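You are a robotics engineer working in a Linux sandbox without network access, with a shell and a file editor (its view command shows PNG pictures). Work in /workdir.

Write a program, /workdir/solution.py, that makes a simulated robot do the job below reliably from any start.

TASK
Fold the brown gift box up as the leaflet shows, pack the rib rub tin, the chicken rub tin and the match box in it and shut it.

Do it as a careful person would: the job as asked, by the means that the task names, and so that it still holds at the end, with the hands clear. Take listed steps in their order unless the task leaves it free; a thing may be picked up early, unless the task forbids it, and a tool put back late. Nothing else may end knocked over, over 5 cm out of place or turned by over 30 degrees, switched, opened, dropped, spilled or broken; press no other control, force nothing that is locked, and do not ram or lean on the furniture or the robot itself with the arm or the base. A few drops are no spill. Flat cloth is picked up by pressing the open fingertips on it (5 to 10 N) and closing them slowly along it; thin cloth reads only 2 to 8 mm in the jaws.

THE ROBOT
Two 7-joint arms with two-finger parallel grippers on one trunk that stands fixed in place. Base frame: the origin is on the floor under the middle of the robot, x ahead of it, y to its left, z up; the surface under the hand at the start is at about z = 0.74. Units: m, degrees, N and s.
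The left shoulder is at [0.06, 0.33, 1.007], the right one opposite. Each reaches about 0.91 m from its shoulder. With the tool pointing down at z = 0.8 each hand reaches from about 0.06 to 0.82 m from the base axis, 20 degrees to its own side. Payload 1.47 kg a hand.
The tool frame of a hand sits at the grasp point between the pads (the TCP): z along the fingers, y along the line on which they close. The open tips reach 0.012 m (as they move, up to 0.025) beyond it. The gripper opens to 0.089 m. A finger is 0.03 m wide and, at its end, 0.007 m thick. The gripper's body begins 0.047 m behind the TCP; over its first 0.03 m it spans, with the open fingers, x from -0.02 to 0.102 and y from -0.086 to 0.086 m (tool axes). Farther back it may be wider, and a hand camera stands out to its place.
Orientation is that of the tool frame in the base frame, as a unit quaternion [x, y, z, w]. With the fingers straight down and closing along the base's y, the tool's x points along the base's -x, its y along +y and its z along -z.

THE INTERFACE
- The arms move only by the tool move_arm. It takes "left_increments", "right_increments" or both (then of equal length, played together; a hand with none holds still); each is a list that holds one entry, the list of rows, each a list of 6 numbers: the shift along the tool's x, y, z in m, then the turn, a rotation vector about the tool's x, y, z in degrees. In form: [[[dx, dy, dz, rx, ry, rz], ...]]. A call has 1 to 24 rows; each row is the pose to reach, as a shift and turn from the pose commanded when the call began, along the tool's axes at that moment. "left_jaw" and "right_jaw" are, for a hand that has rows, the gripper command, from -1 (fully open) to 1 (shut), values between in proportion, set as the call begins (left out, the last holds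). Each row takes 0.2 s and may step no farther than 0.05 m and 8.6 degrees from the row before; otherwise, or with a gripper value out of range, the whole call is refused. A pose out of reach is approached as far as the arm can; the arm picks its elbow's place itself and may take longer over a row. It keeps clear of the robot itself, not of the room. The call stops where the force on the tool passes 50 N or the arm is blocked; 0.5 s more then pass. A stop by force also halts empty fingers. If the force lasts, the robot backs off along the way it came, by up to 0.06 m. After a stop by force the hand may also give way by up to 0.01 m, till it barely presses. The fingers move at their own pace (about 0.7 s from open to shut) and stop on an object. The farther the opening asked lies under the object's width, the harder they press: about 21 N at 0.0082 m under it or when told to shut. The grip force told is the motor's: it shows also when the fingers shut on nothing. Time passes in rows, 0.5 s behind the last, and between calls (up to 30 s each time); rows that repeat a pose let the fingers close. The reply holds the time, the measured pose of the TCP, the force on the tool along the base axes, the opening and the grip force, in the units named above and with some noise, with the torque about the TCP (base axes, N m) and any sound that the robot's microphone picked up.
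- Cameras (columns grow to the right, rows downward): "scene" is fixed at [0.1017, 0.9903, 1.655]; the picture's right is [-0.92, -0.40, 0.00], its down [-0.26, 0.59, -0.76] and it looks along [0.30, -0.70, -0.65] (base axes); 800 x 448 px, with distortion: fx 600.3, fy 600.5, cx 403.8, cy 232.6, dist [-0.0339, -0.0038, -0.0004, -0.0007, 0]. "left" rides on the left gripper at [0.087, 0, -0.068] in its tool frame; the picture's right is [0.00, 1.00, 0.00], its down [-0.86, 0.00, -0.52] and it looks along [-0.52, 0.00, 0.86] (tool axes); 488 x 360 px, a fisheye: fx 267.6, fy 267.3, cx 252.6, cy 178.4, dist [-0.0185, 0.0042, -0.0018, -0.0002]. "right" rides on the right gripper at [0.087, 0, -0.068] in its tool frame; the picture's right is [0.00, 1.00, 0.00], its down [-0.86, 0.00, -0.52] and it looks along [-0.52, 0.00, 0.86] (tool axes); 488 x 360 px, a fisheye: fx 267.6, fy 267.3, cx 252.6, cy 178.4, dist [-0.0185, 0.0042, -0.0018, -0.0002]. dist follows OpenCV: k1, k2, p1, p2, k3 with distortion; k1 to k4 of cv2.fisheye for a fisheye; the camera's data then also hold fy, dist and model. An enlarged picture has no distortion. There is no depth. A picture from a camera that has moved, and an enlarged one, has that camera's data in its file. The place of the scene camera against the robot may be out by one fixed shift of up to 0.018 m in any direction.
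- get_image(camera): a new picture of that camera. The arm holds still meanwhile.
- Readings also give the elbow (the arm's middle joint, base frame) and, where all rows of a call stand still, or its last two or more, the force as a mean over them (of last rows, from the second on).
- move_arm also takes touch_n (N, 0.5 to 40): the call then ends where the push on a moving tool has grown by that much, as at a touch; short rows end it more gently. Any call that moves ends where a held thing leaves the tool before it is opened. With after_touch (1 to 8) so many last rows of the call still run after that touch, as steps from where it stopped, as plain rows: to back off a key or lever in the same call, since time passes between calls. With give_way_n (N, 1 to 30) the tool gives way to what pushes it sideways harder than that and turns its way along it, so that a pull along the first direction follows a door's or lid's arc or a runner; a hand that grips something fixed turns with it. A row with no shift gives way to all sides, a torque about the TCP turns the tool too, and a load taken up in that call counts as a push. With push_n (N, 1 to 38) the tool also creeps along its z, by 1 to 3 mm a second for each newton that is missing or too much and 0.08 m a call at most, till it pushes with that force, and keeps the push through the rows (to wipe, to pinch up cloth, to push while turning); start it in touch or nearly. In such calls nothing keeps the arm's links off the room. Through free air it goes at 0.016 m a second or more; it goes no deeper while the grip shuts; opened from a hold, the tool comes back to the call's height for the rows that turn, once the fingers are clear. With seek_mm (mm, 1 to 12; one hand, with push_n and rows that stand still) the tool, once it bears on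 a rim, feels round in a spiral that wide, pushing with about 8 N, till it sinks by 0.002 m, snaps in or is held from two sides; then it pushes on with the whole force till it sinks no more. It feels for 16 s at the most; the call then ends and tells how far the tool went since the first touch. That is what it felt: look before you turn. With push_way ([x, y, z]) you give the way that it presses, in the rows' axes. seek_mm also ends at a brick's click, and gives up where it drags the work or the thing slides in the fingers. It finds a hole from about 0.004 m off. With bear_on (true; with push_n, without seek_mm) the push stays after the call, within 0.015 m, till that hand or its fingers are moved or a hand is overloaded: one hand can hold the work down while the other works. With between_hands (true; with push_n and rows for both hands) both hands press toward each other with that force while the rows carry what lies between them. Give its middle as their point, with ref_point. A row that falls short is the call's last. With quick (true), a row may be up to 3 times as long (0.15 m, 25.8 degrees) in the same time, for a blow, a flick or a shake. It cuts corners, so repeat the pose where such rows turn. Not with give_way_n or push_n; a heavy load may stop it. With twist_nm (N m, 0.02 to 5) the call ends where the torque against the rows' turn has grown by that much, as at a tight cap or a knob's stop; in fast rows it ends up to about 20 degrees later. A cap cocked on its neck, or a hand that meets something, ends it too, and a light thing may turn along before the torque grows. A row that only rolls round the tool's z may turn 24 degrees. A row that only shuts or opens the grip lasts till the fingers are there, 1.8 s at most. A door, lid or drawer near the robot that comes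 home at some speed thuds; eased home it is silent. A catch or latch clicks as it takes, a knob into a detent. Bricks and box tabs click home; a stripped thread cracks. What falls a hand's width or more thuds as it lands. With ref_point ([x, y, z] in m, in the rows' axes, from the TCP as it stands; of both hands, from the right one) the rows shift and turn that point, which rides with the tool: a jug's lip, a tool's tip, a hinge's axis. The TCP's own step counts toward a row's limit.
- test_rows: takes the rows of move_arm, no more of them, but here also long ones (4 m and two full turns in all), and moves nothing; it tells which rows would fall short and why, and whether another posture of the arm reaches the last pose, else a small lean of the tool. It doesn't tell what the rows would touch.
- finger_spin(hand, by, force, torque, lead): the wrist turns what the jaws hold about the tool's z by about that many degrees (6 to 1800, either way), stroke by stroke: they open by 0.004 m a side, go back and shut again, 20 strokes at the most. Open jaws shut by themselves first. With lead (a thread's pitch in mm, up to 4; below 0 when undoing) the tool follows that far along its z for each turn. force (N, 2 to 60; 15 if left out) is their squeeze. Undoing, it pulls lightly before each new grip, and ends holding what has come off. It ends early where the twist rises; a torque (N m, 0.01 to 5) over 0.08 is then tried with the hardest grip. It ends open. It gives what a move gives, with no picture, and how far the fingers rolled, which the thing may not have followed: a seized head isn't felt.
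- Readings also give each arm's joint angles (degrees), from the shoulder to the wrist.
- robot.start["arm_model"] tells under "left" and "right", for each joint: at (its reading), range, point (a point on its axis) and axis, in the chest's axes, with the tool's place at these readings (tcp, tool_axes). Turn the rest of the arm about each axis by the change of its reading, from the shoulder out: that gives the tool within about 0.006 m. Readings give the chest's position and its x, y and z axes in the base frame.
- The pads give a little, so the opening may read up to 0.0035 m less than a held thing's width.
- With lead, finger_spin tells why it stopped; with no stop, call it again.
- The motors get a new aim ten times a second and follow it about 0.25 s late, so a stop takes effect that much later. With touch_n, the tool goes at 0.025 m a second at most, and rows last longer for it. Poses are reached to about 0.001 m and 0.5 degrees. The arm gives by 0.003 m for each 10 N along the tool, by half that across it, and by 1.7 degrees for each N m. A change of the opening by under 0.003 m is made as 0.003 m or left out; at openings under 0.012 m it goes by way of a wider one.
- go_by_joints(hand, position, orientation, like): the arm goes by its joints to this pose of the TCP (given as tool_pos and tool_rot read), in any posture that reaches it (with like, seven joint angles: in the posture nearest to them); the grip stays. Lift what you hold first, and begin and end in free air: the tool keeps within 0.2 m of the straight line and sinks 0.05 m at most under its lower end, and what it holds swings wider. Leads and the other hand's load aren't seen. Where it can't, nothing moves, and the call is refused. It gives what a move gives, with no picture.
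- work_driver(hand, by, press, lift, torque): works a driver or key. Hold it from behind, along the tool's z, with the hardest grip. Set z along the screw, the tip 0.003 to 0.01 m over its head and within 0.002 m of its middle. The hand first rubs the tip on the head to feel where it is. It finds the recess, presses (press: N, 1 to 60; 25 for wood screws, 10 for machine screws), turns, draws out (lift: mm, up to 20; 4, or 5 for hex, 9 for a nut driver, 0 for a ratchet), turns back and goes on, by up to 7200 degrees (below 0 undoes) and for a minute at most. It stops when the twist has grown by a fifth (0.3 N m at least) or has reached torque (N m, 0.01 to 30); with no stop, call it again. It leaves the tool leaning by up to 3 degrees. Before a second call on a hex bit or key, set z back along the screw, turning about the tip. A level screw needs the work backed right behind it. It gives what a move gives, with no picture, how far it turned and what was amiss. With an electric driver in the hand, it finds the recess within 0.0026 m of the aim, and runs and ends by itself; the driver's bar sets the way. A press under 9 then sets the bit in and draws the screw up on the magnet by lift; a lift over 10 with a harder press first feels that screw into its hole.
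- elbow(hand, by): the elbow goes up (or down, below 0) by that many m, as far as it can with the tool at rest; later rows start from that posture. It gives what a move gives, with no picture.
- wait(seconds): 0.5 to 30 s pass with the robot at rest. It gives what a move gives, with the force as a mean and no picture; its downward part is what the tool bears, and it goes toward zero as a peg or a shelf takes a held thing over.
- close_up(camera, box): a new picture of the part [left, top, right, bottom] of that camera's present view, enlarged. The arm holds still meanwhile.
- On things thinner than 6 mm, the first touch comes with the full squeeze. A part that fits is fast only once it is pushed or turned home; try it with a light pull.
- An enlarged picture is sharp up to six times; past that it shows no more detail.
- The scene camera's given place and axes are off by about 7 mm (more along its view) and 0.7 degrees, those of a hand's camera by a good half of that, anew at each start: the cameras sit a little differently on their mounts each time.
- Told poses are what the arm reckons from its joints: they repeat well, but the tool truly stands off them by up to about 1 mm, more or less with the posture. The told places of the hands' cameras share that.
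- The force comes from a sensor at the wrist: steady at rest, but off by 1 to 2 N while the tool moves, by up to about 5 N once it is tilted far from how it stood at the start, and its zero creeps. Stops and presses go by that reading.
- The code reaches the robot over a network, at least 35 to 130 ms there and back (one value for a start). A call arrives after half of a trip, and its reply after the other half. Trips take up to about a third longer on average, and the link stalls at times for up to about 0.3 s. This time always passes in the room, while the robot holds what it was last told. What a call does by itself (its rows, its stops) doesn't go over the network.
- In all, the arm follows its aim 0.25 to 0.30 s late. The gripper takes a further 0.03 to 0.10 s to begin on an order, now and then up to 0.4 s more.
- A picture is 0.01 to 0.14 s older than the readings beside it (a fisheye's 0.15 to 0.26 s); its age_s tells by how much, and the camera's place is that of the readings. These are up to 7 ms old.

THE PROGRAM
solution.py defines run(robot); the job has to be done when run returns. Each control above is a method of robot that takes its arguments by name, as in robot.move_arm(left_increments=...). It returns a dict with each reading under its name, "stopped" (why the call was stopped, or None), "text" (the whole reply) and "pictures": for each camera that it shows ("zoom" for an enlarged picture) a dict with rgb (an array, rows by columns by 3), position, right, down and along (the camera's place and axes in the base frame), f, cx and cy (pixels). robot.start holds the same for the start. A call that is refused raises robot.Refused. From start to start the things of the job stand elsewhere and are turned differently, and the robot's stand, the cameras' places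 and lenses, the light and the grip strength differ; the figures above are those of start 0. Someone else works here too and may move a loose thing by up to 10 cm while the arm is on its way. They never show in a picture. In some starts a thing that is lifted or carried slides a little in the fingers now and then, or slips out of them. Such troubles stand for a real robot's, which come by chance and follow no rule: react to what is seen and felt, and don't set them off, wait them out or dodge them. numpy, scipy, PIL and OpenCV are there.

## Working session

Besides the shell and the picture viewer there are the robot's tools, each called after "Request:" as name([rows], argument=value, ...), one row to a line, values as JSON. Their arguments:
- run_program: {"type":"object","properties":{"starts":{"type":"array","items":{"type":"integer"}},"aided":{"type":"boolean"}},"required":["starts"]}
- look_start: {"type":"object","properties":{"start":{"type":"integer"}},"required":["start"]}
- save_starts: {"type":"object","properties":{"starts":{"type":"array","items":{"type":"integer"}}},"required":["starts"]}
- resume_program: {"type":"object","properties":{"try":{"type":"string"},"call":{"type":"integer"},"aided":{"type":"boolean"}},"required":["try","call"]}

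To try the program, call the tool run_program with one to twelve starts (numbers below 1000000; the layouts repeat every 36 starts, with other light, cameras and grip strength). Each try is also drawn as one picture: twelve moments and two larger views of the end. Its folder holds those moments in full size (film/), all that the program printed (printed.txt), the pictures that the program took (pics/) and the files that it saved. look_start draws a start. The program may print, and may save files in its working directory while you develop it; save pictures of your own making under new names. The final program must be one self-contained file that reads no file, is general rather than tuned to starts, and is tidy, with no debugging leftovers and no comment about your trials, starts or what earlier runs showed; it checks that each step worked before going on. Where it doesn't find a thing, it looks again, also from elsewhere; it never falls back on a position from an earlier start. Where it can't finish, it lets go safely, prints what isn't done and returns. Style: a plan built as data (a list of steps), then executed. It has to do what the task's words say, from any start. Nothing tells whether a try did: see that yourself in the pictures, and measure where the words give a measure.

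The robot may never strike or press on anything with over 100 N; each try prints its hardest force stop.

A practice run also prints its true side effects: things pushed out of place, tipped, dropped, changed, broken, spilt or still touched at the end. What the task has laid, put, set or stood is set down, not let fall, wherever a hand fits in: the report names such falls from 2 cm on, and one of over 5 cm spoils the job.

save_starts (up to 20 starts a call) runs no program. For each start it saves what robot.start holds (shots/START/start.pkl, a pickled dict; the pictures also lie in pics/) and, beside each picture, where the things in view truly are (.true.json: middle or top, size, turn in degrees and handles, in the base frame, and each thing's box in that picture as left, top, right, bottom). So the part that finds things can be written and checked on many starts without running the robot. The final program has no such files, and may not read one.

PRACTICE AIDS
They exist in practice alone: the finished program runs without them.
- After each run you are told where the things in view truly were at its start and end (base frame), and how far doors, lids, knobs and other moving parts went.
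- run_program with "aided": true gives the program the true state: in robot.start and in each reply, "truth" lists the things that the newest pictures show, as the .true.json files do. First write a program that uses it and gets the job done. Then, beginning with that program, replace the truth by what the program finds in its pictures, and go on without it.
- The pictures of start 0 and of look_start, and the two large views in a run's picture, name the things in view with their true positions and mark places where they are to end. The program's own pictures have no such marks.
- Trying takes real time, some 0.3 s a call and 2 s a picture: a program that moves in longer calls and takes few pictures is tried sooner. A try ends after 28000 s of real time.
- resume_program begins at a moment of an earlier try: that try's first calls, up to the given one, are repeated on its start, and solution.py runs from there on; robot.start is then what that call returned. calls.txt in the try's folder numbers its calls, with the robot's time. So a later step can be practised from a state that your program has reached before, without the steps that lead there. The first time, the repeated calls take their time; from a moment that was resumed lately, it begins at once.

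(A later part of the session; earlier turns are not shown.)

```bash
cd /workdir && sed -n 950,1532p solution.py
```

```text
        def on_ear(wall, along):
            return tip(box.bent(back=wall).P(k * (104.8 + along), 70.6, on=f'{hand} back ear'), R, PINCHED)

        def front(wall):
            return on_front(box.bent(front=wall), helper)

        # The back wall is set upright by its ear alone first, so that the two ears come close enough together.
        lean = min(box.angle('back'), 86)
        first = on_ear(lean, 52)
        arms.go(hand, first.shifted(box.V(k * 0.01, -0.02, 0.15)), 'ears')
        arms.move({hand: [first.shifted(UP * 0.07), first]}, {hand: 0.055}, step=0.03, free=True)
        arms.grip({hand: 0})
        arms.has(hand, PINCHED, 0.0012, 'the back ear')
        arms.move({hand: [on_ear(a, 52) for a in [*steps(lean, 90, 4), 90, 90]]})
        arms.move({hand: [on_ear(90, 52)] * 3 + [on_ear(80, 67.5)], helper: [front(78)]}, {hand: 0.04}, step=0.008)
        arms.grip({hand: 0})
        arms.has(hand, PINCHED, 0.0012, 'the ears')
        arms.move({hand: [on_ear(a, 66.5) for a in (83, 86, 88, 90)], helper: [front(a) for a in (83, 86, 88, 90)]})
        # With its ear right on the floor a wall leans inward, into the side wall's way, so the hand rises a little.
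        arms.move({hand: [on_ear(90, 66.5).shifted(-UP * 0.008)] * 3})
        arms.move({hand: [arms.aim[hand].shifted(UP * (arms.pose(hand).p[2] + 0.002 - arms.aim[hand].p[2]))] * 2})
        self.box = box.bent(front=90, back=90)
        self.draw_back(helper)
        self.confirm_upright()

    def hold_side(self, hand):
        """A hand pinches a finished side wall."""
        arms = self.arms
        if arms.aim[hand].p[2] > TABLE + 0.1:
            box = self.look()
            arms.go(hand, over_side(box, hand, 110, 150, 0, 0.04), 'side')
            arms.move({hand: [over_side(box, hand, 85, 110, 0, 0.04), over_side(box, hand, 85, 40, 0, 0.04)]},
                      {hand: 0.04}, step=0.02, free=True)
        arms.move({hand: [over_side(self.box, hand, 100, 40, 0, WALL)] * 3}, {hand: 0})
        arms.has(hand, WALL, 0.002, 'the side wall')
        self.draw_back(OTHER[hand])
        self.slide_home(hand)

    def stand_free(self, *ways):
        """Both hands let go and stand by, and the box is at its place."""
        self.draw_back(*HANDS)
        self.search_box(ways)
        if self.strayed(0.015, 5) and self.box.angle('lid') < 60:
            take_hold = self.hold_flap if self.box.angle('flap') > 30 else self.hold_front
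            take_hold('left')
            self.draw_back('left')

    def hold(self, how, *details):
        """Sees to it that the box is held in this way."""
        if self.held != (how, *details):
            how(self, *details)
            self.held = (how, *details)

    def recover(self, ways):
        """After a mishap: what is still carried is set down and the hands let go, the one that holds the box last."""
        if self.load and self.load.hand in self.arms.holding:
            self.put_back(*self.load)
        holders = self.held[1:] if self.held else ()
        self.load = self.held = None
        self.arms.holding.clear()
        self.draw_back(*(OTHER[hand] for hand in holders))
        if self.edge is not None:
            self.stand_free(*ways)

    # ------------------------------------------------------------ bringing the blank to the table's edge

    def leeway(self, spots, span):
        """By how much a finger stays on the table and in reach, and the blank between the robot and the leaflet."""
        x = spots[:, 0] - self.edge
        return min(x.min() - 0.025, 0.45 - x.max(), ease(spots + leaning(spots)),
                   span[0] - max(0.145, self.edge - 0.13), self.edge + 0.51 - span[1])

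    def best_turn(self, box, goal):
        """The stroke that turns the blank on best, or the drag that has to come before it."""
        turn, options = wrap(goal.yaw - box.yaw), []
        for angle in {np.clip(turn, -limit, limit) for limit in (15, 30, 50)}:
            wanted = goal.P(0, 55) if angle == turn else np.array([max(self.edge + 0.16, 0.425), 0.02, TABLE])
            for stroke, (x, y) in product(turning(box, angle), product(np.linspace(-0.12, 0.12, 9).round(3), repeat=2)):
                shift = np.array([x, y, 0])
                if self.leeway(stroke.spots + shift, stroke.span + x) > 0.008 * shift.any():
                    astray = np.linalg.norm(stroke.stations[-1].P(0, 55) + shift - wanted) + np.hypot(x, y)
                    options.append((abs(angle) / 25 - 0.6 * shift.any() - astray / 0.15, shift, stroke))
        require(options, 'there is no room to turn the blank')
        _, shift, stroke = max(options, key=lambda option: option[0])
        return dragging(box, shift) if shift.any() else stroke

    def next_stroke(self, box):
        """The stroke that comes next on the blank's way; None once its front wall sticks out over the table's edge."""
        least, most = 0.009, min(0.045, self.edge - 0.2)
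        place = self.edge + 0.1395 - (least + most) / 2, np.interp(self.edge, [0.2, 0.38], [0.12, 0.06])
        goal = box.laid(place, SQUARE)
        if abs(wrap(SQUARE - box.yaw)) > 4.5:
            return self.best_turn(box, goal)
        shift = goal.P(72, -139.5) - box.P(72, -139.5)
        return dragging(box, shift) if (np.abs(shift[:2]) > ((most - least) / 2, 0.025)).any() else None

    def stroke(self, spots, force, lean):
        arms, hand = self.arms, nearer_hand(spots + lean)
        first = on_corner(spots[0], pointing(-lean - UP * 0.22, np.array([0, -SIDE[hand], 0])))
        arms.move({hand: [first.shifted(UP * 0.06)]}, {hand: 0}, free=True)
        arms.move({hand: [first.shifted(UP * 0.007)]}, step=0.02)
        arms.press(hand, [arms.aim[hand]] * 8, force)
        require(abs(arms.pose(hand).p[2] - first.p[2] - 0.002) < 0.007, 'the finger did not come down where it should')
        arms.move({hand: [arms.aim[hand].shifted(spot - spots[0]) for spot in spots[1:]]}, step=0.007)
        arms.move({hand: [arms.aim[hand].shifted(UP * 0.04)]}, step=0.014, free=True)
        arms.move({hand: [self.watch_post(hand)]})

    def bring_to_edge(self):
        """Turns and drags the blank till its front wall sticks out over the table's edge."""
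        for _ in range(STROKES):
            self.make_room()
            self.stand_by(*HANDS)
            stroke = self.next_stroke(self.look())
            if not stroke:
                return
            self.stroke(stroke.spots, stroke.force, stroke.lean)
            self.box = stroke.stations[-1]
            self.look()
        raise Failed('the blank does not follow the finger')

    # ------------------------------------------------------------ folding

    def raise_front(self):
        """The left hand holds the floor down; the right one hooks the front wall from below and creases it."""
        arms = self.arms
        if self.box.angle('front') > 35:
            self.hold(Job.hold_front, 'right')
        else:
            self.bring_to_edge()
            self.hook_front()
        box = self.box
        nearer = np.array([min(0, 0.48 - box.c[0]), 0, -0.002])
        self.box, self.held = box.bent(front=71), (Job.hold_front, 'right')
        arms.move({'right': [on_front(box.bent(front=a)).shifted(nearer * np.clip((a - 71) / 30, 0, 1))
                             for a in [*steps(box.angle('front'), 143, 7), 143, 143, *steps(143, 71, 8)]]})
        arms.grip({'right': 0.02})
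        arms.move({'right': [on_front(self.look())]}, free=True)
        arms.grip({'right': 0})
        arms.has('right', PINCHED, 0.0012, 'the front wall')

    def hook_front(self):
        arms, box, opening = self.arms, self.box, 0.058
        pinch, out = on_front(box.bent(front=68)), box.V(0, -1, 0)

        def hook(angle, depth, gap):
            rim = box.bent(front=angle).P(72, -139.5, 0, 'front')
            return pad(rim + (pinch.R[:, 2] * depth + out * gap) / 1000, pinch.R, opening, out)

        def on_floor(z):
            return tip(box.P(-50, -5, z), rot(box.V(1, 0, 0), -10) @ pointing(-UP, box.V(0, 1, 0)), 0.08)

        arms.move({'left': [on_floor(60), on_floor(10)]}, {'left': 0.08})
        arms.bear_down('left', 20)
        below = hook(0, 13, 8)
        arms.go('right', below.shifted(box.V(0, 0.04, 0.12)), 'hook')
        arms.move({'right': [below.shifted(UP * 0.045), below]}, {'right': opening}, step=0.025)
        arms.move({'right': [hook(0, 13, 0)] * 2 + [hook(10, 13, -1.5), hook(25, 15, -1.5), pinch]}, step=0.007)
        for opening in (0.046, 0.034, 0.022, 0.012, 0):
            arms.grip({'right': opening})
        self.box = box.bent(front=68)
        self.draw_back('left')
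        if arms.opening('right') < 0.001:
            self.box = box
        arms.has('right', PINCHED, 0.0012, 'the front wall')

    def raise_back(self):
        """The right hand tips the blank, so that the left one can pinch the lid's wing and bend the back wall by it."""
        arms, box, bench = self.arms, self.box, self.bench
        halfway = np.clip(0.44, self.edge + 0.09, self.edge + 0.15), box.c[1]

        def state(tilt, back, lid, front, way):
            place = [np.interp(way, [0, 0.5, 1], [box.c[i], halfway[i], bench.c[i]]) for i in (0, 1)]
            level = box.laid(place, box.yaw + wrap(SQUARE - box.yaw) * way)
            return level.bent(front=71 + front, back=back, lid=lid).swung((0, 0, 0), (0, 1, 0), tilt).grounded()

        def lead(keys, counts):
            states = [state(*key) for key in tween(keys, counts)]
            self.box = states[-1]
            arms.move({'left': list(map(on_wing, states)), 'right': list(map(on_front, states))})

        first = max(0, box.angle('back'))
        start, upright, creased = (13 * (first < 25), first, 0, 0, 0.5), (0, 85, 0, 0, 1), (0, 143, -13, -14, 1)
        self.box = state(0, first, 0, 0, 0.5)
        arms.move({'right': [on_front(state(*key)) for key in tween([(0, first, 0, 0, 0), start], [6])]})
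        wing = on_wing(state(*start))
        arms.go('left', wing.back(0.08).shifted(UP * 0.1), 'wing' if first < 45 else 'lid')
        arms.move({'left': [wing.back(0.06), wing]}, {'left': 0.05}, step=0.025)
        arms.grip({'left': 0})
        arms.has('left', PINCHED, 0.0012, "the lid's wing")
        rising = [key for key in [(11, 15, 6, 6, 0.5), (0, 50, 4, 6, 0.5)] if key[1] > first]
        lead([start, *rising, upright], [4, 7, 8][2 - len(rising):])
        lead([upright, creased], [9])
        arms.wait(11)
        lead([creased, upright], [9])
        self.box = self.box.bent(back=76)
        self.draw_back('left')

    def fold_ear(self, hand, wall):
        """The shut fingers push an ear round till it lies flat on its wall; it springs back to a right angle."""
        arms, box, ear = self.arms, self.look(), f'{hand} {wall} ear'
        k, out = SIDE[hand], 1 if wall == 'back' else -1
        slant, swing, roll = (25, 17, 0.3) if wall == 'back' else (35, 4, 0)
        along = pointing(box.V(-k * cos(slant), -out * sin(slant), 0, wall), box.V(0, out * roll, 1, wall))

        def behind(angle, gap=0, height=24):
            R = rot(box.V(0, 1, 0, wall), -k * np.interp(angle, [90, 140], [0, swing])) @ along
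            bent = box.bent({ear: angle})
            gap += np.abs(R.T @ bent.V(0, 0, 1, ear)) @ (16, 6.3, 0)
            return tip(bent.P(k * (146.8 - 8 * sin(angle)), out * (66.5 + height), -gap, ear), R)

        start, end = behind(0, 10, 38), behind(70, 4)
        arms.go(hand, start.back(0.07).shifted(UP * 0.11), f'{wall} ear')
        arms.move({hand: [start.back(0.06), start]}, {hand: 0}, free=True)
        arms.move({hand: [behind(0, 0, 32), *map(behind, np.linspace(15, 178, 12)), behind(178)]})
        arms.move({hand: [*(behind(a, 4) for a in steps(178, 70, 18)),
                          end.back(0.07).shifted(UP * 0.05), end.back(0.09).shifted(UP * 0.1)]})
        self.stand_by(hand)
        self.confirm_fold(ear, 89)
        self.confirm_still(box)

    def raise_side(self, hand):
        """The holding hand tips the box, so that a finger gets under the side wall and can push it upright."""
        arms, box, k, holder = self.arms, self.box, SIDE[hand], OTHER[hand]
        level, half, full = (self.carried(holder, box.swung((-k * 108.2, 0, 0), (0, 1, 0), -k * tilt))
                             for tilt in (0, 5, 11))
        under = over_side(box, hand, 238, 12, 50)
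        outside = under.shifted(box.V(k * 0.06, 0, 0.004))
        arms.go(hand, outside.shifted(UP * 0.13), 'side')
        arms.move({hand: [outside.shifted(UP * 0.065), outside], holder: [half, full]}, {hand: 0})
        arms.move({hand: [under]}, step=0.02)
        arc = [over_side(box, hand, 108.2 + r * cos(a) + 10 * sin(a), 1.4 + r * sin(a) - 14 * cos(a), lean)
               for a, r, lean in tween([(12, 130, 50), (92, 118, 35)], [11])]
        arms.move({hand: [under, under, *arc], holder: [half, level]})
        self.box = box.bent({f'{hand} outer': 86, f'{hand} top': 6, f'{hand} inner': 6})
        self.confirm_upright()
        self.confirm_still(box)

    def roll_side(self, hand):
        """Raises a side wall and rolls it over the ears into the box, till its tabs click home."""
        arms, box = self.arms, self.look()

        def fingers(opening, *places):
            return {hand: [over_side(box, hand, *place, opening) for place in places]}, {hand: opening}

        def seat(opening, x):
            """The jaws squeeze the wall together and open again, and the palm presses the tabs into their slots."""
            arms.move(*fingers(0.04, (74, 8, 0), (74, 8, 0)), step=0.01)
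            arms.move(*fingers(0.03, (81, 8, 0)))
            arms.move(*fingers(0.02, (91, 8, 0)))
            arms.move({hand: [over_side(box, hand, 100, 8, 0, WALL)] * 3}, {hand: 0})
            require(WALL - 0.002 < arms.opening(hand) < 0.035, 'the side wall did not go into the box')
            arms.move(*fingers(opening, (x, 14, 0)))
            arms.press(hand, [arms.aim[hand]] * 8, 15)
            if arms.clicks < 2:
                arms.press(hand, [arms.aim[hand]] * 8, 30)

        arms.clicks = 0
        if box.angle(f'{hand} top') + box.angle(f'{hand} inner') < 45:
            self.raise_side(hand)
            way = (92, 120, 33), (73, 104, 30), (62, 79, 30), (64, 58, 20)
        else:
            arms.go(hand, over_side(box, hand, 190, 180, 57, 0.06), 'side')
            way = (190, 133, 57), (114, 84, 57), (80, 92, 48), (62, 92, 38), (58, 79, 30), (56, 62, 22)
        arms.move(*fingers(0.06, *way, (66, 45, 12)), step=0.012)
        arms.move(*fingers(0.04, (74, 36, 5)), step=0.01)
        # Where the inner wall swings away from its slots, the inner finger stays by it.
        for opening, x in (0.07, 70), (0.0135, 100.5), (0.0135, 102):
            if arms.clicks < 2:
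                seat(opening, x)
        arms.move(*fingers(0.07, (70, 40, 0)), free=True)
        self.box = box.bent(rolling(hand)[-1], **{f'{hand} {wall} ear': 90 for wall in ('front', 'back')})
        require(arms.clicks >= 2, "the side wall's tabs did not click home")
< truncated lines 273-305 >
...   pull = -outward * (reach(hand, self.items[name].c) - REACH + 0.05)
            arms.move({hand: [on_top(0.035), on_top(0.006)]}, {hand: 0}, step=0.025, free=True)
            arms.press(hand, [arms.aim[hand]] * 10, 7)
            arms.move({hand: [arms.aim[hand].shifted(pull)]}, step=0.007)
            arms.move({hand: [arms.aim[hand].shifted(UP * 0.13)]}, step=0.03, free=True)
            self.items[name] = self.items[name].moved(pull * 0.8)
        if not self.see_item(hand, name):
            self.search_item(name)

    def reach_for(self, name):
        """Brings the nearer hand over an item and makes sure that it lies there; gives that hand."""
        for _ in range(6):
            place = self.items[name].c
            hand = nearer_hand(place)
            if reach(hand, place) > REACH:
                self.pull_nearer(name, hand)
                continue
            self.arms.go(hand, self.grasp(name, hand).shifted(UP * 0.13), 'pick')
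            if not self.see_item(hand, name):
                self.search_item(name)
            elif np.linalg.norm(self.items[name].c - place) < 0.03:
                return hand
        raise Failed(f'the {name} cannot be reached')

    def take(self, name):
        """Shuts a hand on an item; gives that hand."""
        arms, width = self.arms, ITEMS[name].width / 1000
        hand = self.reach_for(name)
        pose = self.grasp(name, hand)
        if pose.gap(arms.aim[hand])[1] > 90:
            arms.go(hand, pose.shifted(UP * 0.13), 'pick')
        arms.move({hand: [pose.shifted(UP * 0.1), pose.shifted(UP * 0.025)]}, {hand: width + 0.026}, free=True)
        require(not arms.move({hand: [pose]}, touch_n=6), f'a finger came down on the {name}')
        arms.grip({hand: 0})
        arms.has(hand, width, 0.004, f'the {name}')
        self.load = Load(hand, pose)
        return hand

    def set_down(self, hand, pose):
        """Lowers what a hand holds till it rests, and opens the jaws just enough."""
        arms = self.arms
        arms.move({hand: [pose.shifted(-UP * 0.005)]}, step=0.006, touch_n=4)
        require(arms.pose(hand).p[2] < pose.p[2] + 0.018, 'something is in the way')
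        self.load = None
        arms.move({hand: [arms.aim[hand]]}, {hand: arms.opening(hand) + 0.006}, free=True)
        arms.move({hand: [pose.shifted(UP * 0.022)]}, free=True)

    def put_back(self, hand, pose):
        """Takes what a hand holds high over everything to a place on the table and sets it down."""
        aim, high = self.arms.aim[hand], pose.shifted(UP * 0.11)
        with suppress(Failed):
            self.arms.move({hand: [aim.shifted(UP * (high.p[2] - aim.p[2]))]})
        self.arms.move({hand: [high.shifted((aim.p[0] - high.p[0], 0, 0)), high]})
        self.set_down(hand, pose)

    def room_needed(self):
        """The cells of the table that the blank sweeps on its way, and that the hands need beside it."""
        box, stations = self.box, [self.bench.moved((0, y, 0)) for y in (-0.055, 0.055)]
        for _ in range(STROKES):
            if stroke := self.next_stroke(box):
                stations += stroke.stations[1:] + [block(30, 30, 1).laid(stroke.spots[0], 0)]
                box = stroke.stations[-1]
        stations += [box.laid((box.c + self.bench.c) / 2, SQUARE), block(600, 90, 1).laid(self.bench.P(0, 95), SQUARE)]
        return np.any([footprint(station, 0.02) for station in stations], axis=0)

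    def make_room(self):
        """Sets aside the items that lie where the blank has to pass."""
        needed = self.room_needed()
        for name in sorted(ITEMS, key=lambda name: -abs(self.items[name].c[1])):
            if (footprint(self.items[name]) & needed).any():
                spot = self.free_spot(name, needed)
                if np.linalg.norm(spot - self.items[name].c) > 0.02:
                    self.set_aside(name, spot)

    def free_spot(self, name, needed):
        """The place within the nearer hand's reach where an item is least in the way."""
        place = self.items[name].c
        hand = nearer_hand(place)
        x, y, far = GRID[..., 0] - self.edge, -SIDE[hand] * GRID[..., 1], reach(hand, GRID)
        free = (x > 0.085) & (x < 0.36) & (y > 0.1) & (y < 0.52) & (far > 0.28) & (far < REACH - 0.05)
        for other in set(ITEMS) - {name}:
            free &= clearance(footprint(self.items[other])) > 0.085
        require(free.any(), f'there is no free place for the {name}')
        merit = np.minimum(clearance(needed), 0.105) - 0.2 * np.linalg.norm(GRID - place, axis=-1)
        return GRID[free][merit[free].argmax()]

    def set_aside(self, name, spot):
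        arms, hand = self.arms, self.take(name)
        shift = spot - self.items[name].c
        grasp, goal = arms.aim[hand], arms.aim[hand].shifted(shift)
        arms.move({hand: [grasp.shifted(UP * 0.035), goal.shifted(UP * 0.035), goal.shifted(UP * 0.015)]})
        self.set_down(hand, goal)
        self.items[name] = self.items[name].moved(shift)
        arms.move({hand: [goal.shifted(UP * 0.15)]})

    def in_box(self, x, y, z, opening=0.0):
        """The pose with the fingertips at this place and the jaws closing along the box."""
        return tip(self.box.P(x, y, z), pointing(-UP, self.box.V(0, -1, 0)) @ rot((0, 1, 0), -3), opening)

    def aloft(self, hand):
        """Where a hand that works in the box can turn round without its camera meeting the lid."""
        return Pose(self.box.P(SIDE[hand] * 240, -20, 310), down(180 - SIDE[hand] * 35))

    def put_in(self, name, place):
        """Carries an item low over the table to the box, looks how it sits in the jaws, and sets it down inside."""
        arms, width = self.arms, ITEMS[name].width / 1000
        hand = self.take(name)
        k, grasp = SIDE[hand], arms.aim[hand]
        lifted, (clear, beside) = grasp.shifted(UP * 0.03), (self.in_box(k * x, -8, 36, width) for x in (335, 215))
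        out = lifted.shifted((0, -k * max(0, k * (lifted.p[1] - clear.p[1])), 0))
        turn = k * (k * (bearing(beside.R) - bearing(grasp.R)) % 360 - 35)
        way = [Pose(out.p + (clear.p - out.p) * t, rot(UP, turn * t) @ grasp.R) for t in np.linspace(0, 1, 5)]
        arms.move({hand: [lifted, *way, beside]})
        self.load = Load(hand, Pose(grasp.p, way[-1].R))
        self.items[name] = item = self.items[name].carried(grasp, arms.aim[hand])

        self.look()
        seen = fit_item([view for view in self.pictures() if view.hand == hand], item)
        ahead = ((seen.thing if seen.sound(12) else item).c - arms.aim[hand].p) @ arms.aim[hand].R[:, 0] * 1000
        require(-32 < ahead < 4, f'the {name} has slid in the jaws')
        arms.move({hand: [beside.shifted(UP * 0.065), self.in_box(place, 4 + ahead, 101, width)]})
        self.set_down(hand, self.in_box(place, 4 + ahead, 9, width))
        return hand

    def push_along(self, hand, name, place, end):
        """The shut fingers push an item in the box from one place toward an end wall."""
        way = np.sign(end)
        behind = way * (ITEMS[name].width / 2 + 12.3)
        first, last = place - behind - way * 5, end - behind
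        self.arms.move({hand: [self.in_box(first, 1, 30)] * 2}, {hand: 0})
        require(not self.arms.move({hand: [self.in_box(first, 1, 6)]}, touch_n=6), f'a finger came down on the {name}')
        self.arms.move({hand: [self.in_box(last, 1, 6), self.in_box(last - way * 4, 1, 20)]}, step=0.01)

    def pack(self, name, place, end):
        """Sets an item down in the box at `place`, where the gripper fits in, and pushes it along to `end`."""
        arms = self.arms
        seen = find_packed(self.pictures(), name, self.look())
        if seen is None:
            hand, x = self.put_in(name, place), place
        else:
            hand, x = 'left' if end < 0 else 'right', seen[0]
            arms.go(hand, self.aloft(hand), 'ears')
            arms.move({hand: [self.in_box(x, 1, 130)]})
        if end != place and (end - x) * np.sign(end) > 8:
            self.push_along(hand, name, x, end)
        arms.move({hand: [arms.aim[hand].shifted(UP * 0.09), self.aloft(hand)]})
        self.stand_by(hand)
        seen = find_packed(self.pictures(), name, self.look())
        require(seen is not None, f'the {name} is not in the box')
        require(end == place or (end - seen[0]) * np.sign(end) < 12, f'the {name} is not at its end of the box')

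    # ------------------------------------------------------------ shutting

    def crease_flap(self):
        """Bends the flap far over and back. The lid yields and the box slides off meanwhile, so it is drawn home."""
        arms, box = self.arms, self.box
        self.box = box.bent(flap=58)
        angles = *steps(box.angle('flap'), 122, 8), *steps(122, 58, 8)
        arms.move({'left': [on_flap(box.bent(flap=angle), 'left') for angle in angles]})
        arms.move({'left': [on_flap(self.bench.moved((-0.018, 0, 0)), 'left')]}, step=0.008, turn=2)
        self.box = self.bench

    def fold_wing(self, hand):
        """A finger pushes a wing round and the jaws squeeze it flat on the lid; it springs back to a right angle."""
        arms, box, k, wing = self.arms, self.look(), SIDE[hand], f'{hand} wing'
        R = pointing(box.V(-k, 0, 0, 'lid'), box.V(0, -1, 0, 'lid'))

        def behind(angle, gap=0):
            point = box.bent({wing: angle}).P(k * 139, 208, -3.2 * abs(cos(angle)) - gap, wing)
            return pad(point, R, 0.085, box.V(0, 0, 1, 'lid'), 0.0032)

        start, flat = behind(0, 14), tip(box.P(k * 62, 208, CARD, 'lid'), R, 0.006)
        arms.go(hand, start.back(0.11).shifted(box.V(0, -0.05, 0.03)), 'lid')
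        arms.move({hand: [start.back(0.04), start]}, {hand: 0.085}, free=True)
        arms.move({hand: list(map(behind, np.linspace(0, 125, 10)))})
        arms.move({hand: [flat] * 4}, {hand: 0.012})
        arms.move({hand: [flat] * 3 + [behind(a, 3) for a in (120, 105, 90, 75)] + [behind(75, 3).back(0.07)]},
                  {hand: 0.085}, free=True)
        self.draw_back(hand)
        self.confirm_fold(wing, 88)

    def tuck(self):
        """The left hand leads the lid down and its flap in behind the front wall; the right one backs the box."""
        arms, box = self.arms, self.look()
        require(box.c[0] > self.edge + 0.06, "the box stands too near the table's edge")
        R, front = pointing(-UP, box.V(-1, 0, 0)), box.V(0, -1, 0)

        def behind(lid, flap, along, gap=0):
            bent = box.bent(lid=lid, flap=flap)
            gap += 3.2 * abs(R[:, 1] @ bent.V(0, 0, 1, 'flap'))
            return pad(bent.P(-15, 269 + along, -gap, 'flap'), R, 0.085, front, 0.0032)

        backing = [tip(box.P(*place), pointing(box.V(*way), box.V(0, 1, 0))) for place, way in BACKSTOP]
        first = box.angle('lid'), box.angle('flap'), 36
        arms.go('right', backing[0], 'backstop')
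        arms.move({'right': backing[1:]}, {'right': 0}, free=True)
        arms.go('left', behind(*first, 25).shifted(box.V(-0.1, 0, 0.04)), 'tuck')
        arms.move({'left': [behind(*first, 25)]}, {'left': 0.085})
        stages = (25, 85), (45, 108), (58, 118)
        keys = [first] + [(max(lid, first[0]), flap, 36) for lid, flap in stages if flap > first[1]]
        arms.move({'left': [behind(*key) for key in tween(keys, [5] * 3)]})
        # The front finger now keeps the flap inside, while the rear one pushes the lid down.
        pressing = (-47, 96), (-48, 89), (-53, 86), (-62, 84), (-73, 82), (-73, 79)
        arms.move({'left': [pad(box.P(-15, y, z), R, 0.085, front) for y, z in pressing]}, step=0.004)
        arms.move({'left': [arms.aim['left'].shifted(box.V(0, -0.008, z)) for z in (0.012, 0.1)],
                   'right': backing[-2::-1]}, {'left': WIDE}, free=True)
        self.box = box.bent(lid=71, flap=103)
        self.confirm_shut(63, 'the flap did not go in')

    def press_lid(self):
        arms, box = self.arms, self.look()

        def at(z):
            return tip(box.P(0, -48, z), pointing(-UP, box.V(-1, 0, 0)))

        arms.go('left', at(180), 'tuck')
        arms.move({'left': [at(150)] * 3 + [at(135)]}, {'left': 0})
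        arms.move({'left': [at(73.5)]}, step=0.005, touch_n=18)
        short = arms.pose('left').p[2] - at(76).p[2]
        self.draw_back('left')
        self.box = box.bent(lid=90, flap=90)
        require(short < 0.004, 'something keeps the lid up')
        self.confirm_shut(80, 'the lid did not stay shut')


# A step: what it does, by which action, how the box is held for it, how the box may be folded if it fails,
# and which earlier steps are done over if it keeps failing.
Step = namedtuple('Step', 'what action details hold ways needs', defaults=((), None, (), ()))
FREE = (Job.stand_free,)
EARS = {side: [Step(f'fold the {side} {wall} ear in', Job.fold_ear, (side, wall), (Job.hold_front, OTHER[side]))
               for wall in ('back', 'front')] for side in HANDS}

PLAN = [
    Step('find the box and the things to pack', Job.survey),
    Step("bring the blank to the table's edge", Job.bring_to_edge),
    Step('raise the front wall', Job.raise_front),
    Step('raise the back wall', Job.raise_back, hold=(Job.hold_front, 'right'), ways=RISING),
    *EARS['left'],
    *EARS['right'],
    Step('roll the left side wall in', Job.roll_side, ('left',), (Job.hold_ears, 'right'), rolling('left'),
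         EARS['right']),
    Step('roll the right side wall in', Job.roll_side, ('right',), (Job.hold_side, 'left'), rolling('right')),
    Step('pack the rib rub tin', Job.pack, ('rib rub tin', 26, 60), FREE),
    Step('pack the chicken rub tin', Job.pack, ('chicken rub tin', -26, -60), FREE),
    Step('pack the match box', Job.pack, ('match box', 0, 0), FREE),
    Step('crease the tuck flap', Job.crease_flap, hold=(Job.hold_flap, 'left')),
    Step("fold the lid's right wing", Job.fold_wing, ('right',), (Job.hold_flap, 'left')),
    Step("fold the lid's left wing", Job.fold_wing, ('left',), (Job.hold_flap, 'right')),
    Step('tuck the flap in', Job.tuck, hold=FREE, ways=SHUTTING),
    Step('press the lid shut', Job.press_lid),
]
TRIES = 6


def carry_out(job, step):
    """Does one step, anew if it goes wrong; gives whether it is done."""
    for again in range(TRIES):
        try:
            if again:
                job.recover(step.ways)
            for part in [*step.needs, step] if again == 2 else [step]:
                if part.hold:
                    job.hold(*part.hold)
                part.action(job, *part.details)
            return True
        except Failed as trouble:
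            print(f'Could not {step.what}: {trouble}.')
    with suppress(Failed):
        job.recover(step.ways)
    return False


def run(robot):
    job = Job(robot)
    for number, step in enumerate(PLAN):
        if not carry_out(job, step):
            print('Not done:', '; '.join(left.what for left in PLAN[number:]) + '.')
            return
    print('The box is folded, packed and shut.')
```

Request:
run_program(starts=[236,237,238,239,240,241,242,243,244,245,246,247])

```text
start 236: the program ran to its end; ended at 620 s after 359 calls; force stops 1, the hardest at 50 N; side effects: none; picture: runs/078_start236/film.png
truly, at the start (base frame, m): brown gift box middle [0.524, -0.086, 0.741], turned -69.0 degrees; rib rub tin middle [0.479, -0.416, 0.748], turned -34.0 degrees; brown gift box inside top [0.528, -0.085, 0.743], turned -69.0 degrees; chicken rub tin middle [0.677, -0.383, 0.748], turned -3.0 degrees; match box middle [0.565, 0.23, 0.748], turned -167.0 degrees; brown gift box left wall top middle [0.459, 0.086, 0.741], turned to 0.0 degrees (shut 90.0, open 0.0); brown gift box left outer wall middle [0.473, 0.049, 0.741], turned to 0.0 degrees (shut 90.0, open 0.0); brown gift box left inner wall middle [0.445, 0.123, 0.741], turned to 0.0 degrees (shut 90.0, open 0.0); brown gift box left back ear middle [0.571, 0.076, 0.741], turned to 0.0 degrees (shut 90.0, open 0.0); brown gift box left front ear middle [0.381, 0.004, 0.741], turned to -0.0 degrees (shut 90.0, open 0.0); brown gift box left lid wing middle [0.672, 0.103, 0.741], turned to 0.0 degrees (shut 90.0, open 0.0); brown gift box back wall middle [0.621, -0.05, 0.741], turned to -0.0 degrees (shut 90.0, open 0.0); brown gift box right front ear middle [0.478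, -0.249, 0.741], turned to -0.0 degrees (shut 90.0, open 0.0); brown gift box front wall middle [0.428, -0.123, 0.741], turned to 0.0 degrees (shut 90.0, open 0.0); brown gift box lid middle [0.715, -0.013, 0.741], turned to -0.0 degrees (shut 90.0, open 0.0); brown gift box right outer wall middle [0.576, -0.222, 0.741], turned to -0.0 degrees (shut 90.0, open 0.0)
truly, at the end (base frame, m): brown gift box left wall top middle [0.478, 0.106, 0.815], turned to 86.8 degrees (shut 90.0, open 0.0); brown gift box right wall top middle [0.477, -0.104, 0.815], turned to 87.0 degrees (shut 90.0, open 0.0); brown gift box left outer wall middle [0.478, 0.109, 0.778], turned to 89.6 degrees (shut 90.0, open 0.0); brown gift box left lid wing middle [0.478, 0.098, 0.786], turned to 89.2 degrees (shut 90.0, open 0.0); brown gift box right outer wall middle [0.477, -0.108, 0.778], turned to 89.6 degrees (shut 90.0, open 0.0); brown gift box right lid wing middle [0.477, -0.096, 0.786], turned to 89.8 degrees (shut 90.0, open 0.0); brown gift box left inner wall middle [0.477, 0.102, 0.779], turned to 92.6 degrees (shut 90.0, open 0.0); brown gift box right inner wall middle [0.477, -0.101, 0.779], turned to 92.4 degrees (shut 90.0, open 0.0); brown gift box front wall middle [0.41, 0.001, 0.778], turned to 89.3 degrees (shut 90.0, open 0.0); brown gift box lid middle [0.478, 0.001, 0.813], turned to 90.2 degrees (shut 90.0, open 0.0); brown gift box back wall middle [0.543, 0.001, 0.778], turned to 91.0 degrees (shut 90.0, open 0.0)
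truly, parts that move: brown gift box left wall top turns from 90 (shut) to 0 (open) degrees: 0 at the start, 0 to 99.7 on the way, 86.8 at the end; brown gift box left outer wall turns from 90 (shut) to 0 (open) degrees: 0 at the start, 0 to 90.3 on the way, 89.6 at the end; brown gift box left inner wall turns from 90 (shut) to 0 (open) degrees: 0 at the start, 0 to 109 on the way, 92.6 at the end; brown gift box left back ear turns from 90 (shut) to 0 (open) degrees: 0 at the start, -5.4 to 167.9 on the way, 89.6 at the end; brown gift box left front ear turns from 90 (shut) to 0 (open) degrees: -0 at the start, -1 to 172 on the way, 89.6 at the end; brown gift box left lid wing turns from 90 (shut) to 0 (open) degrees: 0 at the start, -0.9 to 168.1 on the way, 89.2 at the end; brown gift box back wall turns from 90 (shut) to 0 (open) degrees: -0 at the start, -0 to 91.1 on the way, 91 at the end; brown gift box right front ear turns from 90 (shut) to 0 (open) degrees: -0 at the start, -1 to 172 on the way, 89.6 at the end
Could not raise the front wall: the arm was stopped in row 1 (left hand): the force on the tool passed its limit at 50 N (the readings are from after the stop); the commanded pose is now the measured one.
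The box is folded, packed and shut.

start 237: the program ran to its end; ended at 547 s after 336 calls; force stops 0; side effects: none; picture: runs/078_start237/film.png
truly, at the start (base frame, m): brown gift box middle [0.413, -0.058, 0.741], turned -71.0 degrees; rib rub tin middle [0.401, -0.451, 0.748], turned -87.0 degrees; brown gift box inside top [0.417, -0.057, 0.743], turned -71.0 degrees; chicken rub tin middle [0.671, -0.283, 0.748], turned -127.0 degrees; match box middle [0.427, 0.243, 0.748], turned 161.0 degrees; brown gift box left back ear middle [0.464, 0.103, 0.741], turned to 0.0 degrees (shut 90.0, open 0.0); brown gift box left outer wall middle [0.365, 0.079, 0.741], turned to 0.0 degrees (shut 90.0, open 0.0); brown gift box left wall top middle [0.352, 0.116, 0.741], turned to 0.0 degrees (shut 90.0, open 0.0); brown gift box left lid wing middle [0.565, 0.127, 0.741], turned to 0.0 degrees (shut 90.0, open 0.0); brown gift box back wall middle [0.511, -0.024, 0.741], turned to -0.0 degrees (shut 90.0, open 0.0); brown gift box left inner wall middle [0.339, 0.153, 0.741], turned to 0.0 degrees (shut 90.0, open 0.0); brown gift box lid middle [0.606, 0.01, 0.741], turned to -0.0 degrees (shut 90.0, open 0.0); brown gift box left front ear middle [0.272, 0.036, 0.741], turned to -0.0 degrees (shut 90.0, open 0.0); brown gift box right front ear middle [0.362, -0.219, 0.741], turned to -0.0 degrees (shut 90.0, open 0.0); brown gift box right wall top middle [0.474, -0.233, 0.741], turned to 0.0 degrees (shut 90.0, open 0.0); brown gift box right inner wall middle [0.488, -0.27, 0.741], turned to 0.0 degrees (shut 90.0, open 0.0)
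truly, at the end (base frame, m): brown gift box left wall top middle [0.474, 0.105, 0.815], turned to 87.5 degrees (shut 90.0, open 0.0); brown gift box right wall top middle [0.475, -0.105, 0.815], turned to 87.8 degrees (shut 90.0, open 0.0); brown gift box left outer wall middle [0.474, 0.109, 0.778], turned to 89.6 degrees (shut 90.0, open 0.0); brown gift box left lid wing middle [0.474, 0.097, 0.786], turned to 89.2 degrees (shut 90.0, open 0.0); brown gift box right outer wall middle [0.475, -0.108, 0.778], turned to 89.6 degrees (shut 90.0, open 0.0); brown gift box right lid wing middle [0.475, -0.097, 0.786], turned to 89.2 degrees (shut 90.0, open 0.0); brown gift box left inner wall middle [0.474, 0.101, 0.779], turned to 92.0 degrees (shut 90.0, open 0.0); brown gift box front wall middle [0.407, 0.0, 0.778], turned to 89.3 degrees (shut 90.0, open 0.0); brown gift box lid middle [0.475, 0.0, 0.813], turned to 90.1 degrees (shut 90.0, open 0.0); brown gift box back wall middle [0.54, 0.0, 0.778], turned to 91.0 degrees (shut 90.0, open 0.0)
truly, parts that move: brown gift box left back ear turns from 90 (shut) to 0 (open) degrees: 0 at the start, -4.2 to 165.6 on the way, 89.6 at the end; brown gift box left outer wall turns from 90 (shut) to 0 (open) degrees: 0 at the start, -0.1 to 90.3 on the way, 89.6 at the end; brown gift box left wall top turns from 90 (shut) to 0 (open) degrees: 0 at the start, 0 to 99.5 on the way, 87.5 at the end; brown gift box left lid wing turns from 90 (shut) to 0 (open) degrees: 0 at the start, -0.3 to 165.4 on the way, 89.2 at the end; brown gift box back wall turns from 90 (shut) to 0 (open) degrees: -0 at the start, -0 to 91.1 on the way, 91 at the end; brown gift box left inner wall turns from 90 (shut) to 0 (open) degrees: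 0 at the start, 0 to 109.2 on the way, 92 at the end; brown gift box lid turns from 90 (shut) to 0 (open) degrees: -0 at the start, -5.8 to 90.1 on the way, 90.1 at the end; brown gift box left front ear turns from 90 (shut) to 0 (open) degrees: -0 at the start, -1 to 172 on the way, 89.6 at the end
The box is folded, packed and shut.

start 238: the program ran to its end; ended at 565 s after 334 calls; force stops 0; side effects: none; picture: runs/078_start238/film.png
truly, at the start (base frame, m): brown gift box middle [0.417, -0.032, 0.741], turned -104.0 degrees; rib rub tin middle [0.526, -0.417, 0.748], turned -156.0 degrees; brown gift box inside top [0.421, -0.033, 0.743], turned -104.0 degrees; chicken rub tin middle [0.509, -0.301, 0.748], turned -83.0 degrees; match box middle [0.38, 0.461, 0.748], turned -128.0 degrees; brown gift box left wall top middle [0.461, 0.148, 0.741], turned to 0.0 degrees (shut 90.0, open 0.0); brown gift box left outer wall middle [0.451, 0.109, 0.741], turned to 0.0 degrees (shut 90.0, open 0.0); brown gift box left inner wall middle [0.47, 0.186, 0.741], turned to 0.0 degrees (shut 90.0, open 0.0); brown gift box left back ear middle [0.548, 0.075, 0.741], turned to 0.0 degrees (shut 90.0, open 0.0); brown gift box left front ear middle [0.35, 0.123, 0.741], turned to -0.0 degrees (shut 90.0, open 0.0); brown gift box back wall middle [0.518, -0.056, 0.741], turned to -0.0 degrees (shut 90.0, open 0.0); brown gift box left lid wing middle [0.646, 0.041, 0.741], turned to 0.0 degrees (shut 90.0, open 0.0); brown gift box right inner wall middle [0.365, -0.25, 0.741], turned to 0.0 degrees (shut 90.0, open 0.0); brown gift box right wall top middle [0.374, -0.212, 0.741], turned to 0.0 degrees (shut 90.0, open 0.0); brown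 gift box front wall middle [0.317, -0.008, 0.741], turned to 0.0 degrees (shut 90.0, open 0.0); brown gift box right outer wall middle [0.383, -0.173, 0.741], turned to -0.0 degrees (shut 90.0, open 0.0)
truly, at the end (base frame, m): brown gift box left wall top middle [0.477, 0.106, 0.815], turned to 88.0 degrees (shut 90.0, open 0.0); brown gift box right wall top middle [0.478, -0.105, 0.815], turned to 87.3 degrees (shut 90.0, open 0.0); brown gift box left lid wing middle [0.477, 0.098, 0.786], turned to 89.2 degrees (shut 90.0, open 0.0); brown gift box left outer wall middle [0.477, 0.109, 0.778], turned to 89.6 degrees (shut 90.0, open 0.0); brown gift box right lid wing middle [0.478, -0.097, 0.786], turned to 89.2 degrees (shut 90.0, open 0.0); brown gift box right outer wall middle [0.478, -0.108, 0.778], turned to 89.6 degrees (shut 90.0, open 0.0); brown gift box left inner wall middle [0.477, 0.102, 0.779], turned to 91.5 degrees (shut 90.0, open 0.0); brown gift box right inner wall middle [0.478, -0.101, 0.779], turned to 92.1 degrees (shut 90.0, open 0.0); brown gift box front wall middle [0.41, 0.0, 0.778], turned to 89.3 degrees (shut 90.0, open 0.0); brown gift box lid middle [0.477, 0.0, 0.814], turned to 89.9 degrees (shut 90.0, open 0.0)
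truly, parts that move: brown gift box left wall top turns from 90 (shut) to 0 (open) degrees: 0 at the start, 0 to 99.6 on the way, 88 at the end; brown gift box left outer wall turns from 90 (shut) to 0 (open) degrees: 0 at the start, 0 to 90.3 on the way, 89.6 at the end; brown gift box left inner wall turns from 90 (shut) to 0 (open) degrees: 0 at the start, 0 to 109.3 on the way, 91.5 at the end; brown gift box left back ear turns from 90 (shut) to 0 (open) degrees: 0 at the start, -5.4 to 167 on the way, 89.6 at the end; brown gift box left front ear turns from 90 (shut) to 0 (open) degrees: -0 at the start, -1 to 172 on the way, 89.6 at the end; brown gift box back wall turns from 90 (shut) to 0 (open) degrees: -0 at the start, -0 to 91.1 on the way, 91 at the end; brown gift box left lid wing turns from 90 (shut) to 0 (open) degrees: 0 at the start, -0.3 to 164.6 on the way, 89.2 at the end; brown gift box right inner wall turns from 90 (shut) to 0 (open) degrees: 0 at the start, 0 to 109.3 on the way, 92.1 at the end
The box is folded, packed and shut.

start 239: the program ran to its end; ended at 761 s after 458 calls; force stops 0; side effects: none; picture: runs/078_start239/film.png
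truly, at the start (base frame, m): brown gift box middle [0.551, 0.004, 0.741], turned 137.0 degrees; rib rub tin middle [0.335, -0.396, 0.748], turned 179.0 degrees; brown gift box inside top [0.548, 0.001, 0.743], turned 137.0 degrees; chicken rub tin middle [0.619, -0.294, 0.748], turned -10.0 degrees; match box middle [0.414, 0.338, 0.748], turned -72.0 degrees; brown gift box left lid wing middle [0.501, -0.231, 0.741], turned to 0.0 degrees (shut 90.0, open 0.0); brown gift box left back ear middle [0.58, -0.163, 0.741], turned to 0.0 degrees (shut 90.0, open 0.0); brown gift box lid middle [0.411, -0.145, 0.741], turned to 0.0 degrees (shut 90.0, open 0.0); brown gift box tuck flap middle [0.344, -0.216, 0.741], turned to -0.0 degrees (shut 90.0, open 0.0); brown gift box back wall middle [0.48, -0.071, 0.741], turned to -0.0 degrees (shut 90.0, open 0.0); brown gift box left outer wall middle [0.657, -0.095, 0.741], turned to 0.0 degrees (shut 90.0, open 0.0); brown gift box left wall top middle [0.686, -0.123, 0.741], turned to 0.0 degrees (shut 90.0, open 0.0); brown gift box right wall top middle [0.416, 0.131, 0.741], turned to 0.0 degrees (shut 90.0, open 0.0); brown gift box right inner wall middle [0.388, 0.157, 0.741], turned to 0.0 degrees (shut 90.0, open 0.0); brown gift box right outer wall middle [0.445, 0.103, 0.741], turned to 0.0 degrees (shut 90.0, open 0.0); brown gift box right back ear middle [0.383, 0.022, 0.741], turned to 0.0 degrees (shut 90.0, open 0.0)
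truly, at the end (base frame, m): brown gift box left wall top middle [0.478, 0.107, 0.815], turned to 86.8 degrees (shut 90.0, open 0.0); brown gift box right wall top middle [0.478, -0.103, 0.815], turned to 86.7 degrees (shut 90.0, open 0.0); brown gift box left outer wall middle [0.477, 0.111, 0.778], turned to 89.6 degrees (shut 90.0, open 0.0); brown gift box left lid wing middle [0.478, 0.099, 0.786], turned to 89.2 degrees (shut 90.0, open 0.0); brown gift box right outer wall middle [0.478, -0.107, 0.778], turned to 89.6 degrees (shut 90.0, open 0.0); brown gift box right lid wing middle [0.478, -0.095, 0.786], turned to 89.2 degrees (shut 90.0, open 0.0); brown gift box left inner wall middle [0.478, 0.103, 0.779], turned to 92.7 degrees (shut 90.0, open 0.0); brown gift box right inner wall middle [0.478, -0.099, 0.779], turned to 92.7 degrees (shut 90.0, open 0.0); brown gift box front wall middle [0.411, 0.002, 0.778], turned to 89.3 degrees (shut 90.0, open 0.0); brown gift box lid middle [0.478, 0.002, 0.813], turned to 90.1 degrees (shut 90.0, open 0.0)
truly, parts that move: brown gift box left lid wing turns from 90 (shut) to 0 (open) degrees: 0 at the start, -0.1 to 165.3 on the way, 89.2 at the end; brown gift box left back ear turns from 90 (shut) to 0 (open) degrees: 0 at the start, -5.1 to 162.9 on the way, 89.6 at the end; brown gift box lid turns from 90 (shut) to 0 (open) degrees: 0 at the start, -6.3 to 90.1 on the way, 90.1 at the end; brown gift box tuck flap turns from 90 (shut) to 0 (open) degrees: -0 at the start, -0.7 to 107.1 on the way, 89.6 at the end; brown gift box back wall turns from 90 (shut) to 0 (open) degrees: -0 at the start, -0 to 91.1 on the way, 91 at the end; brown gift box left outer wall turns from 90 (shut) to 0 (open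) degrees: 0 at the start, 0 to 90.3 on the way, 89.6 at the end; brown gift box left wall top turns from 90 (shut) to 0 (open) degrees: 0 at the start, -0.1 to 99.1 on the way, 86.8 at the end; brown gift box right wall top turns from 90 (shut) to 0 (open) degrees: 0 at the start, 0 to 99.8 on the way, 86.7 at the end
Could not pack the chicken rub tin: a finger came down on the chicken rub tin.
The box is folded, packed and shut.

start 240: the program ran to its end; ended at 712 s after 427 calls; force stops 0; side effects: none; picture: runs/078_start240/film.png
truly, at the start (base frame, m): brown gift box middle [0.532, -0.051, 0.741], turned 39.0 degrees; rib rub tin middle [0.347, -0.455, 0.748], turned 62.0 degrees; brown gift box inside top [0.529, -0.048, 0.743], turned 39.0 degrees; chicken rub tin middle [0.493, -0.351, 0.748], turned 49.0 degrees; match box middle [0.608, 0.35, 0.748], turned 173.0 degrees; brown gift box left front ear middle [0.491, -0.216, 0.741], turned to -0.0 degrees (shut 90.0, open 0.0); brown gift box lid middle [0.403, 0.107, 0.741], turned to 0.0 degrees (shut 90.0, open 0.0); brown gift box back wall middle [0.467, 0.029, 0.741], turned to -0.0 degrees (shut 90.0, open 0.0); brown gift box front wall middle [0.596, -0.131, 0.741], turned to 0.0 degrees (shut 90.0, open 0.0); brown gift box right lid wing middle [0.499, 0.186, 0.741], turned to 0.0 degrees (shut 90.0, open 0.0); brown gift box right back ear middle [0.572, 0.113, 0.741], turned to 0.0 degrees (shut 90.0, open 0.0); brown gift box tuck flap middle [0.341, 0.183, 0.741], turned to -0.0 degrees (shut 90.0, open 0.0); brown gift box left lid wing middle [0.306, 0.029, 0.741], turned to 0.0 degrees (shut 90.0, open 0.0); brown gift box left outer wall middle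 [0.419, -0.143, 0.741], turned to 0.0 degrees (shut 90.0, open 0.0); brown gift box left wall top middle [0.388, -0.168, 0.741], turned to 0.0 degrees (shut 90.0, open 0.0); brown gift box left back ear middle [0.363, -0.058, 0.741], turned to 0.0 degrees (shut 90.0, open 0.0)
truly, at the end (base frame, m): brown gift box right wall top middle [0.474, -0.104, 0.815], turned to 87.9 degrees (shut 90.0, open 0.0); brown gift box left wall top middle [0.475, 0.106, 0.815], turned to 87.0 degrees (shut 90.0, open 0.0); brown gift box right outer wall middle [0.474, -0.108, 0.778], turned to 89.6 degrees (shut 90.0, open 0.0); brown gift box left lid wing middle [0.475, 0.098, 0.786], turned to 89.2 degrees (shut 90.0, open 0.0); brown gift box right lid wing middle [0.474, -0.096, 0.786], turned to 89.2 degrees (shut 90.0, open 0.0); brown gift box left outer wall middle [0.475, 0.11, 0.778], turned to 89.6 degrees (shut 90.0, open 0.0); brown gift box left inner wall middle [0.475, 0.102, 0.779], turned to 92.4 degrees (shut 90.0, open 0.0); brown gift box right inner wall middle [0.474, -0.1, 0.779], turned to 91.5 degrees (shut 90.0, open 0.0); brown gift box tuck flap middle [0.41, 0.001, 0.779], turned to 89.8 degrees (shut 90.0, open 0.0); brown gift box front wall middle [0.407, 0.001, 0.778], turned to 89.3 degrees (shut 90.0, open 0.0); brown gift box lid middle [0.475, 0.001, 0.813], turned to 89.9 degrees (shut 90.0, open 0.0); brown gift box back wall middle [0.54, 0.001, 0.778], turned to 91.0 degrees (shut 90.0, open 0.0)
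truly, parts that move: brown gift box left front ear turns from 90 (shut) to 0 (open) degrees: -0 at the start, -1 to 172 on the way, 89.6 at the end; brown gift box lid turns from 90 (shut) to 0 (open) degrees: 0 at the start, -4.7 to 89.9 on the way, 89.9 at the end; brown gift box back wall turns from 90 (shut) to 0 (open) degrees: -0 at the start, -0 to 91.1 on the way, 91 at the end; brown gift box front wall turns from 90 (shut) to 0 (open) degrees: 0 at the start, 0 to 90.9 on the way, 89.3 at the end; brown gift box right lid wing turns from 90 (shut) to 0 (open) degrees: 0 at the start, 0 to 168.2 on the way, 89.2 at the end; brown gift box right back ear turns from 90 (shut) to 0 (open) degrees: 0 at the start, -1.1 to 169.3 on the way, 89.6 at the end; brown gift box tuck flap turns from 90 (shut) to 0 (open) degrees: -0 at the start, -0.7 to 108.5 on the way, 89.8 at the end; brown gift box left lid wing turns from 90 (shut) to 0 (open) degrees: 0 at the start, 0 to 165.9 on the way, 89.2 at the end
The box is folded, packed and shut.

start 241: the program ran to its end; ended at 579 s after 328 calls; force stops 0; side effects: none; picture: runs/078_start241/film.png
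truly, at the start (base frame, m): brown gift box middle [0.52, 0.1, 0.741], turned -128.0 degrees; rib rub tin middle [0.463, -0.275, 0.748], turned 100.0 degrees; brown gift box inside top [0.523, 0.097, 0.743], turned -128.0 degrees; chicken rub tin middle [0.706, -0.29, 0.748], turned 141.0 degrees; match box middle [0.619, 0.46, 0.748], turned 145.0 degrees; brown gift box right lid wing middle [0.603, -0.126, 0.741], turned to 0.0 degrees (shut 90.0, open 0.0); brown gift box tuck flap middle [0.757, -0.088, 0.741], turned to -0.0 degrees (shut 90.0, open 0.0); brown gift box lid middle [0.68, -0.028, 0.741], turned to -0.0 degrees (shut 90.0, open 0.0); brown gift box right back ear middle [0.516, -0.069, 0.741], turned to 0.0 degrees (shut 90.0, open 0.0); brown gift box front wall middle [0.44, 0.164, 0.741], turned to 0.0 degrees (shut 90.0, open 0.0); brown gift box back wall middle [0.601, 0.035, 0.741], turned to -0.0 degrees (shut 90.0, open 0.0); brown gift box left front ear middle [0.524, 0.269, 0.741], turned to -0.0 degrees (shut 90.0, open 0.0); brown gift box right front ear middle [0.356, 0.057, 0.741], turned to -0.0 degrees (shut 90.0, open 0.0); brown gift box right outer wall middle [0.43, -0.014, 0.741], turned to -0.0 degrees (shut 90.0, open 0.0); brown gift box right wall top middle [0.405, -0.045, 0.741], turned to 0.0 degrees (shut 90.0, open 0.0); brown gift box left lid wing middle [0.758, 0.07, 0.741], turned to 0.0 degrees (shut 90.0, open 0.0)
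truly, at the end (base frame, m): brown gift box left wall top middle [0.474, 0.106, 0.815], turned to 86.8 degrees (shut 90.0, open 0.0); brown gift box right wall top middle [0.475, -0.105, 0.815], turned to 88.9 degrees (shut 90.0, open 0.0); brown gift box right outer wall middle [0.475, -0.108, 0.778], turned to 89.6 degrees (shut 90.0, open 0.0); brown gift box left outer wall middle [0.474, 0.109, 0.778], turned to 89.6 degrees (shut 90.0, open 0.0); brown gift box right lid wing middle [0.475, -0.097, 0.786], turned to 89.2 degrees (shut 90.0, open 0.0); brown gift box left lid wing middle [0.474, 0.098, 0.786], turned to 89.2 degrees (shut 90.0, open 0.0); brown gift box left inner wall middle [0.474, 0.102, 0.779], turned to 92.7 degrees (shut 90.0, open 0.0); brown gift box right inner wall middle [0.475, -0.101, 0.779], turned to 90.5 degrees (shut 90.0, open 0.0); brown gift box front wall middle [0.407, 0.0, 0.778], turned to 89.3 degrees (shut 90.0, open 0.0); brown gift box lid middle [0.475, 0.001, 0.813], turned to 90.0 degrees (shut 90.0, open 0.0); brown gift box back wall middle [0.54, 0.001, 0.778], turned to 91.0 degrees (shut 90.0, open 0.0)
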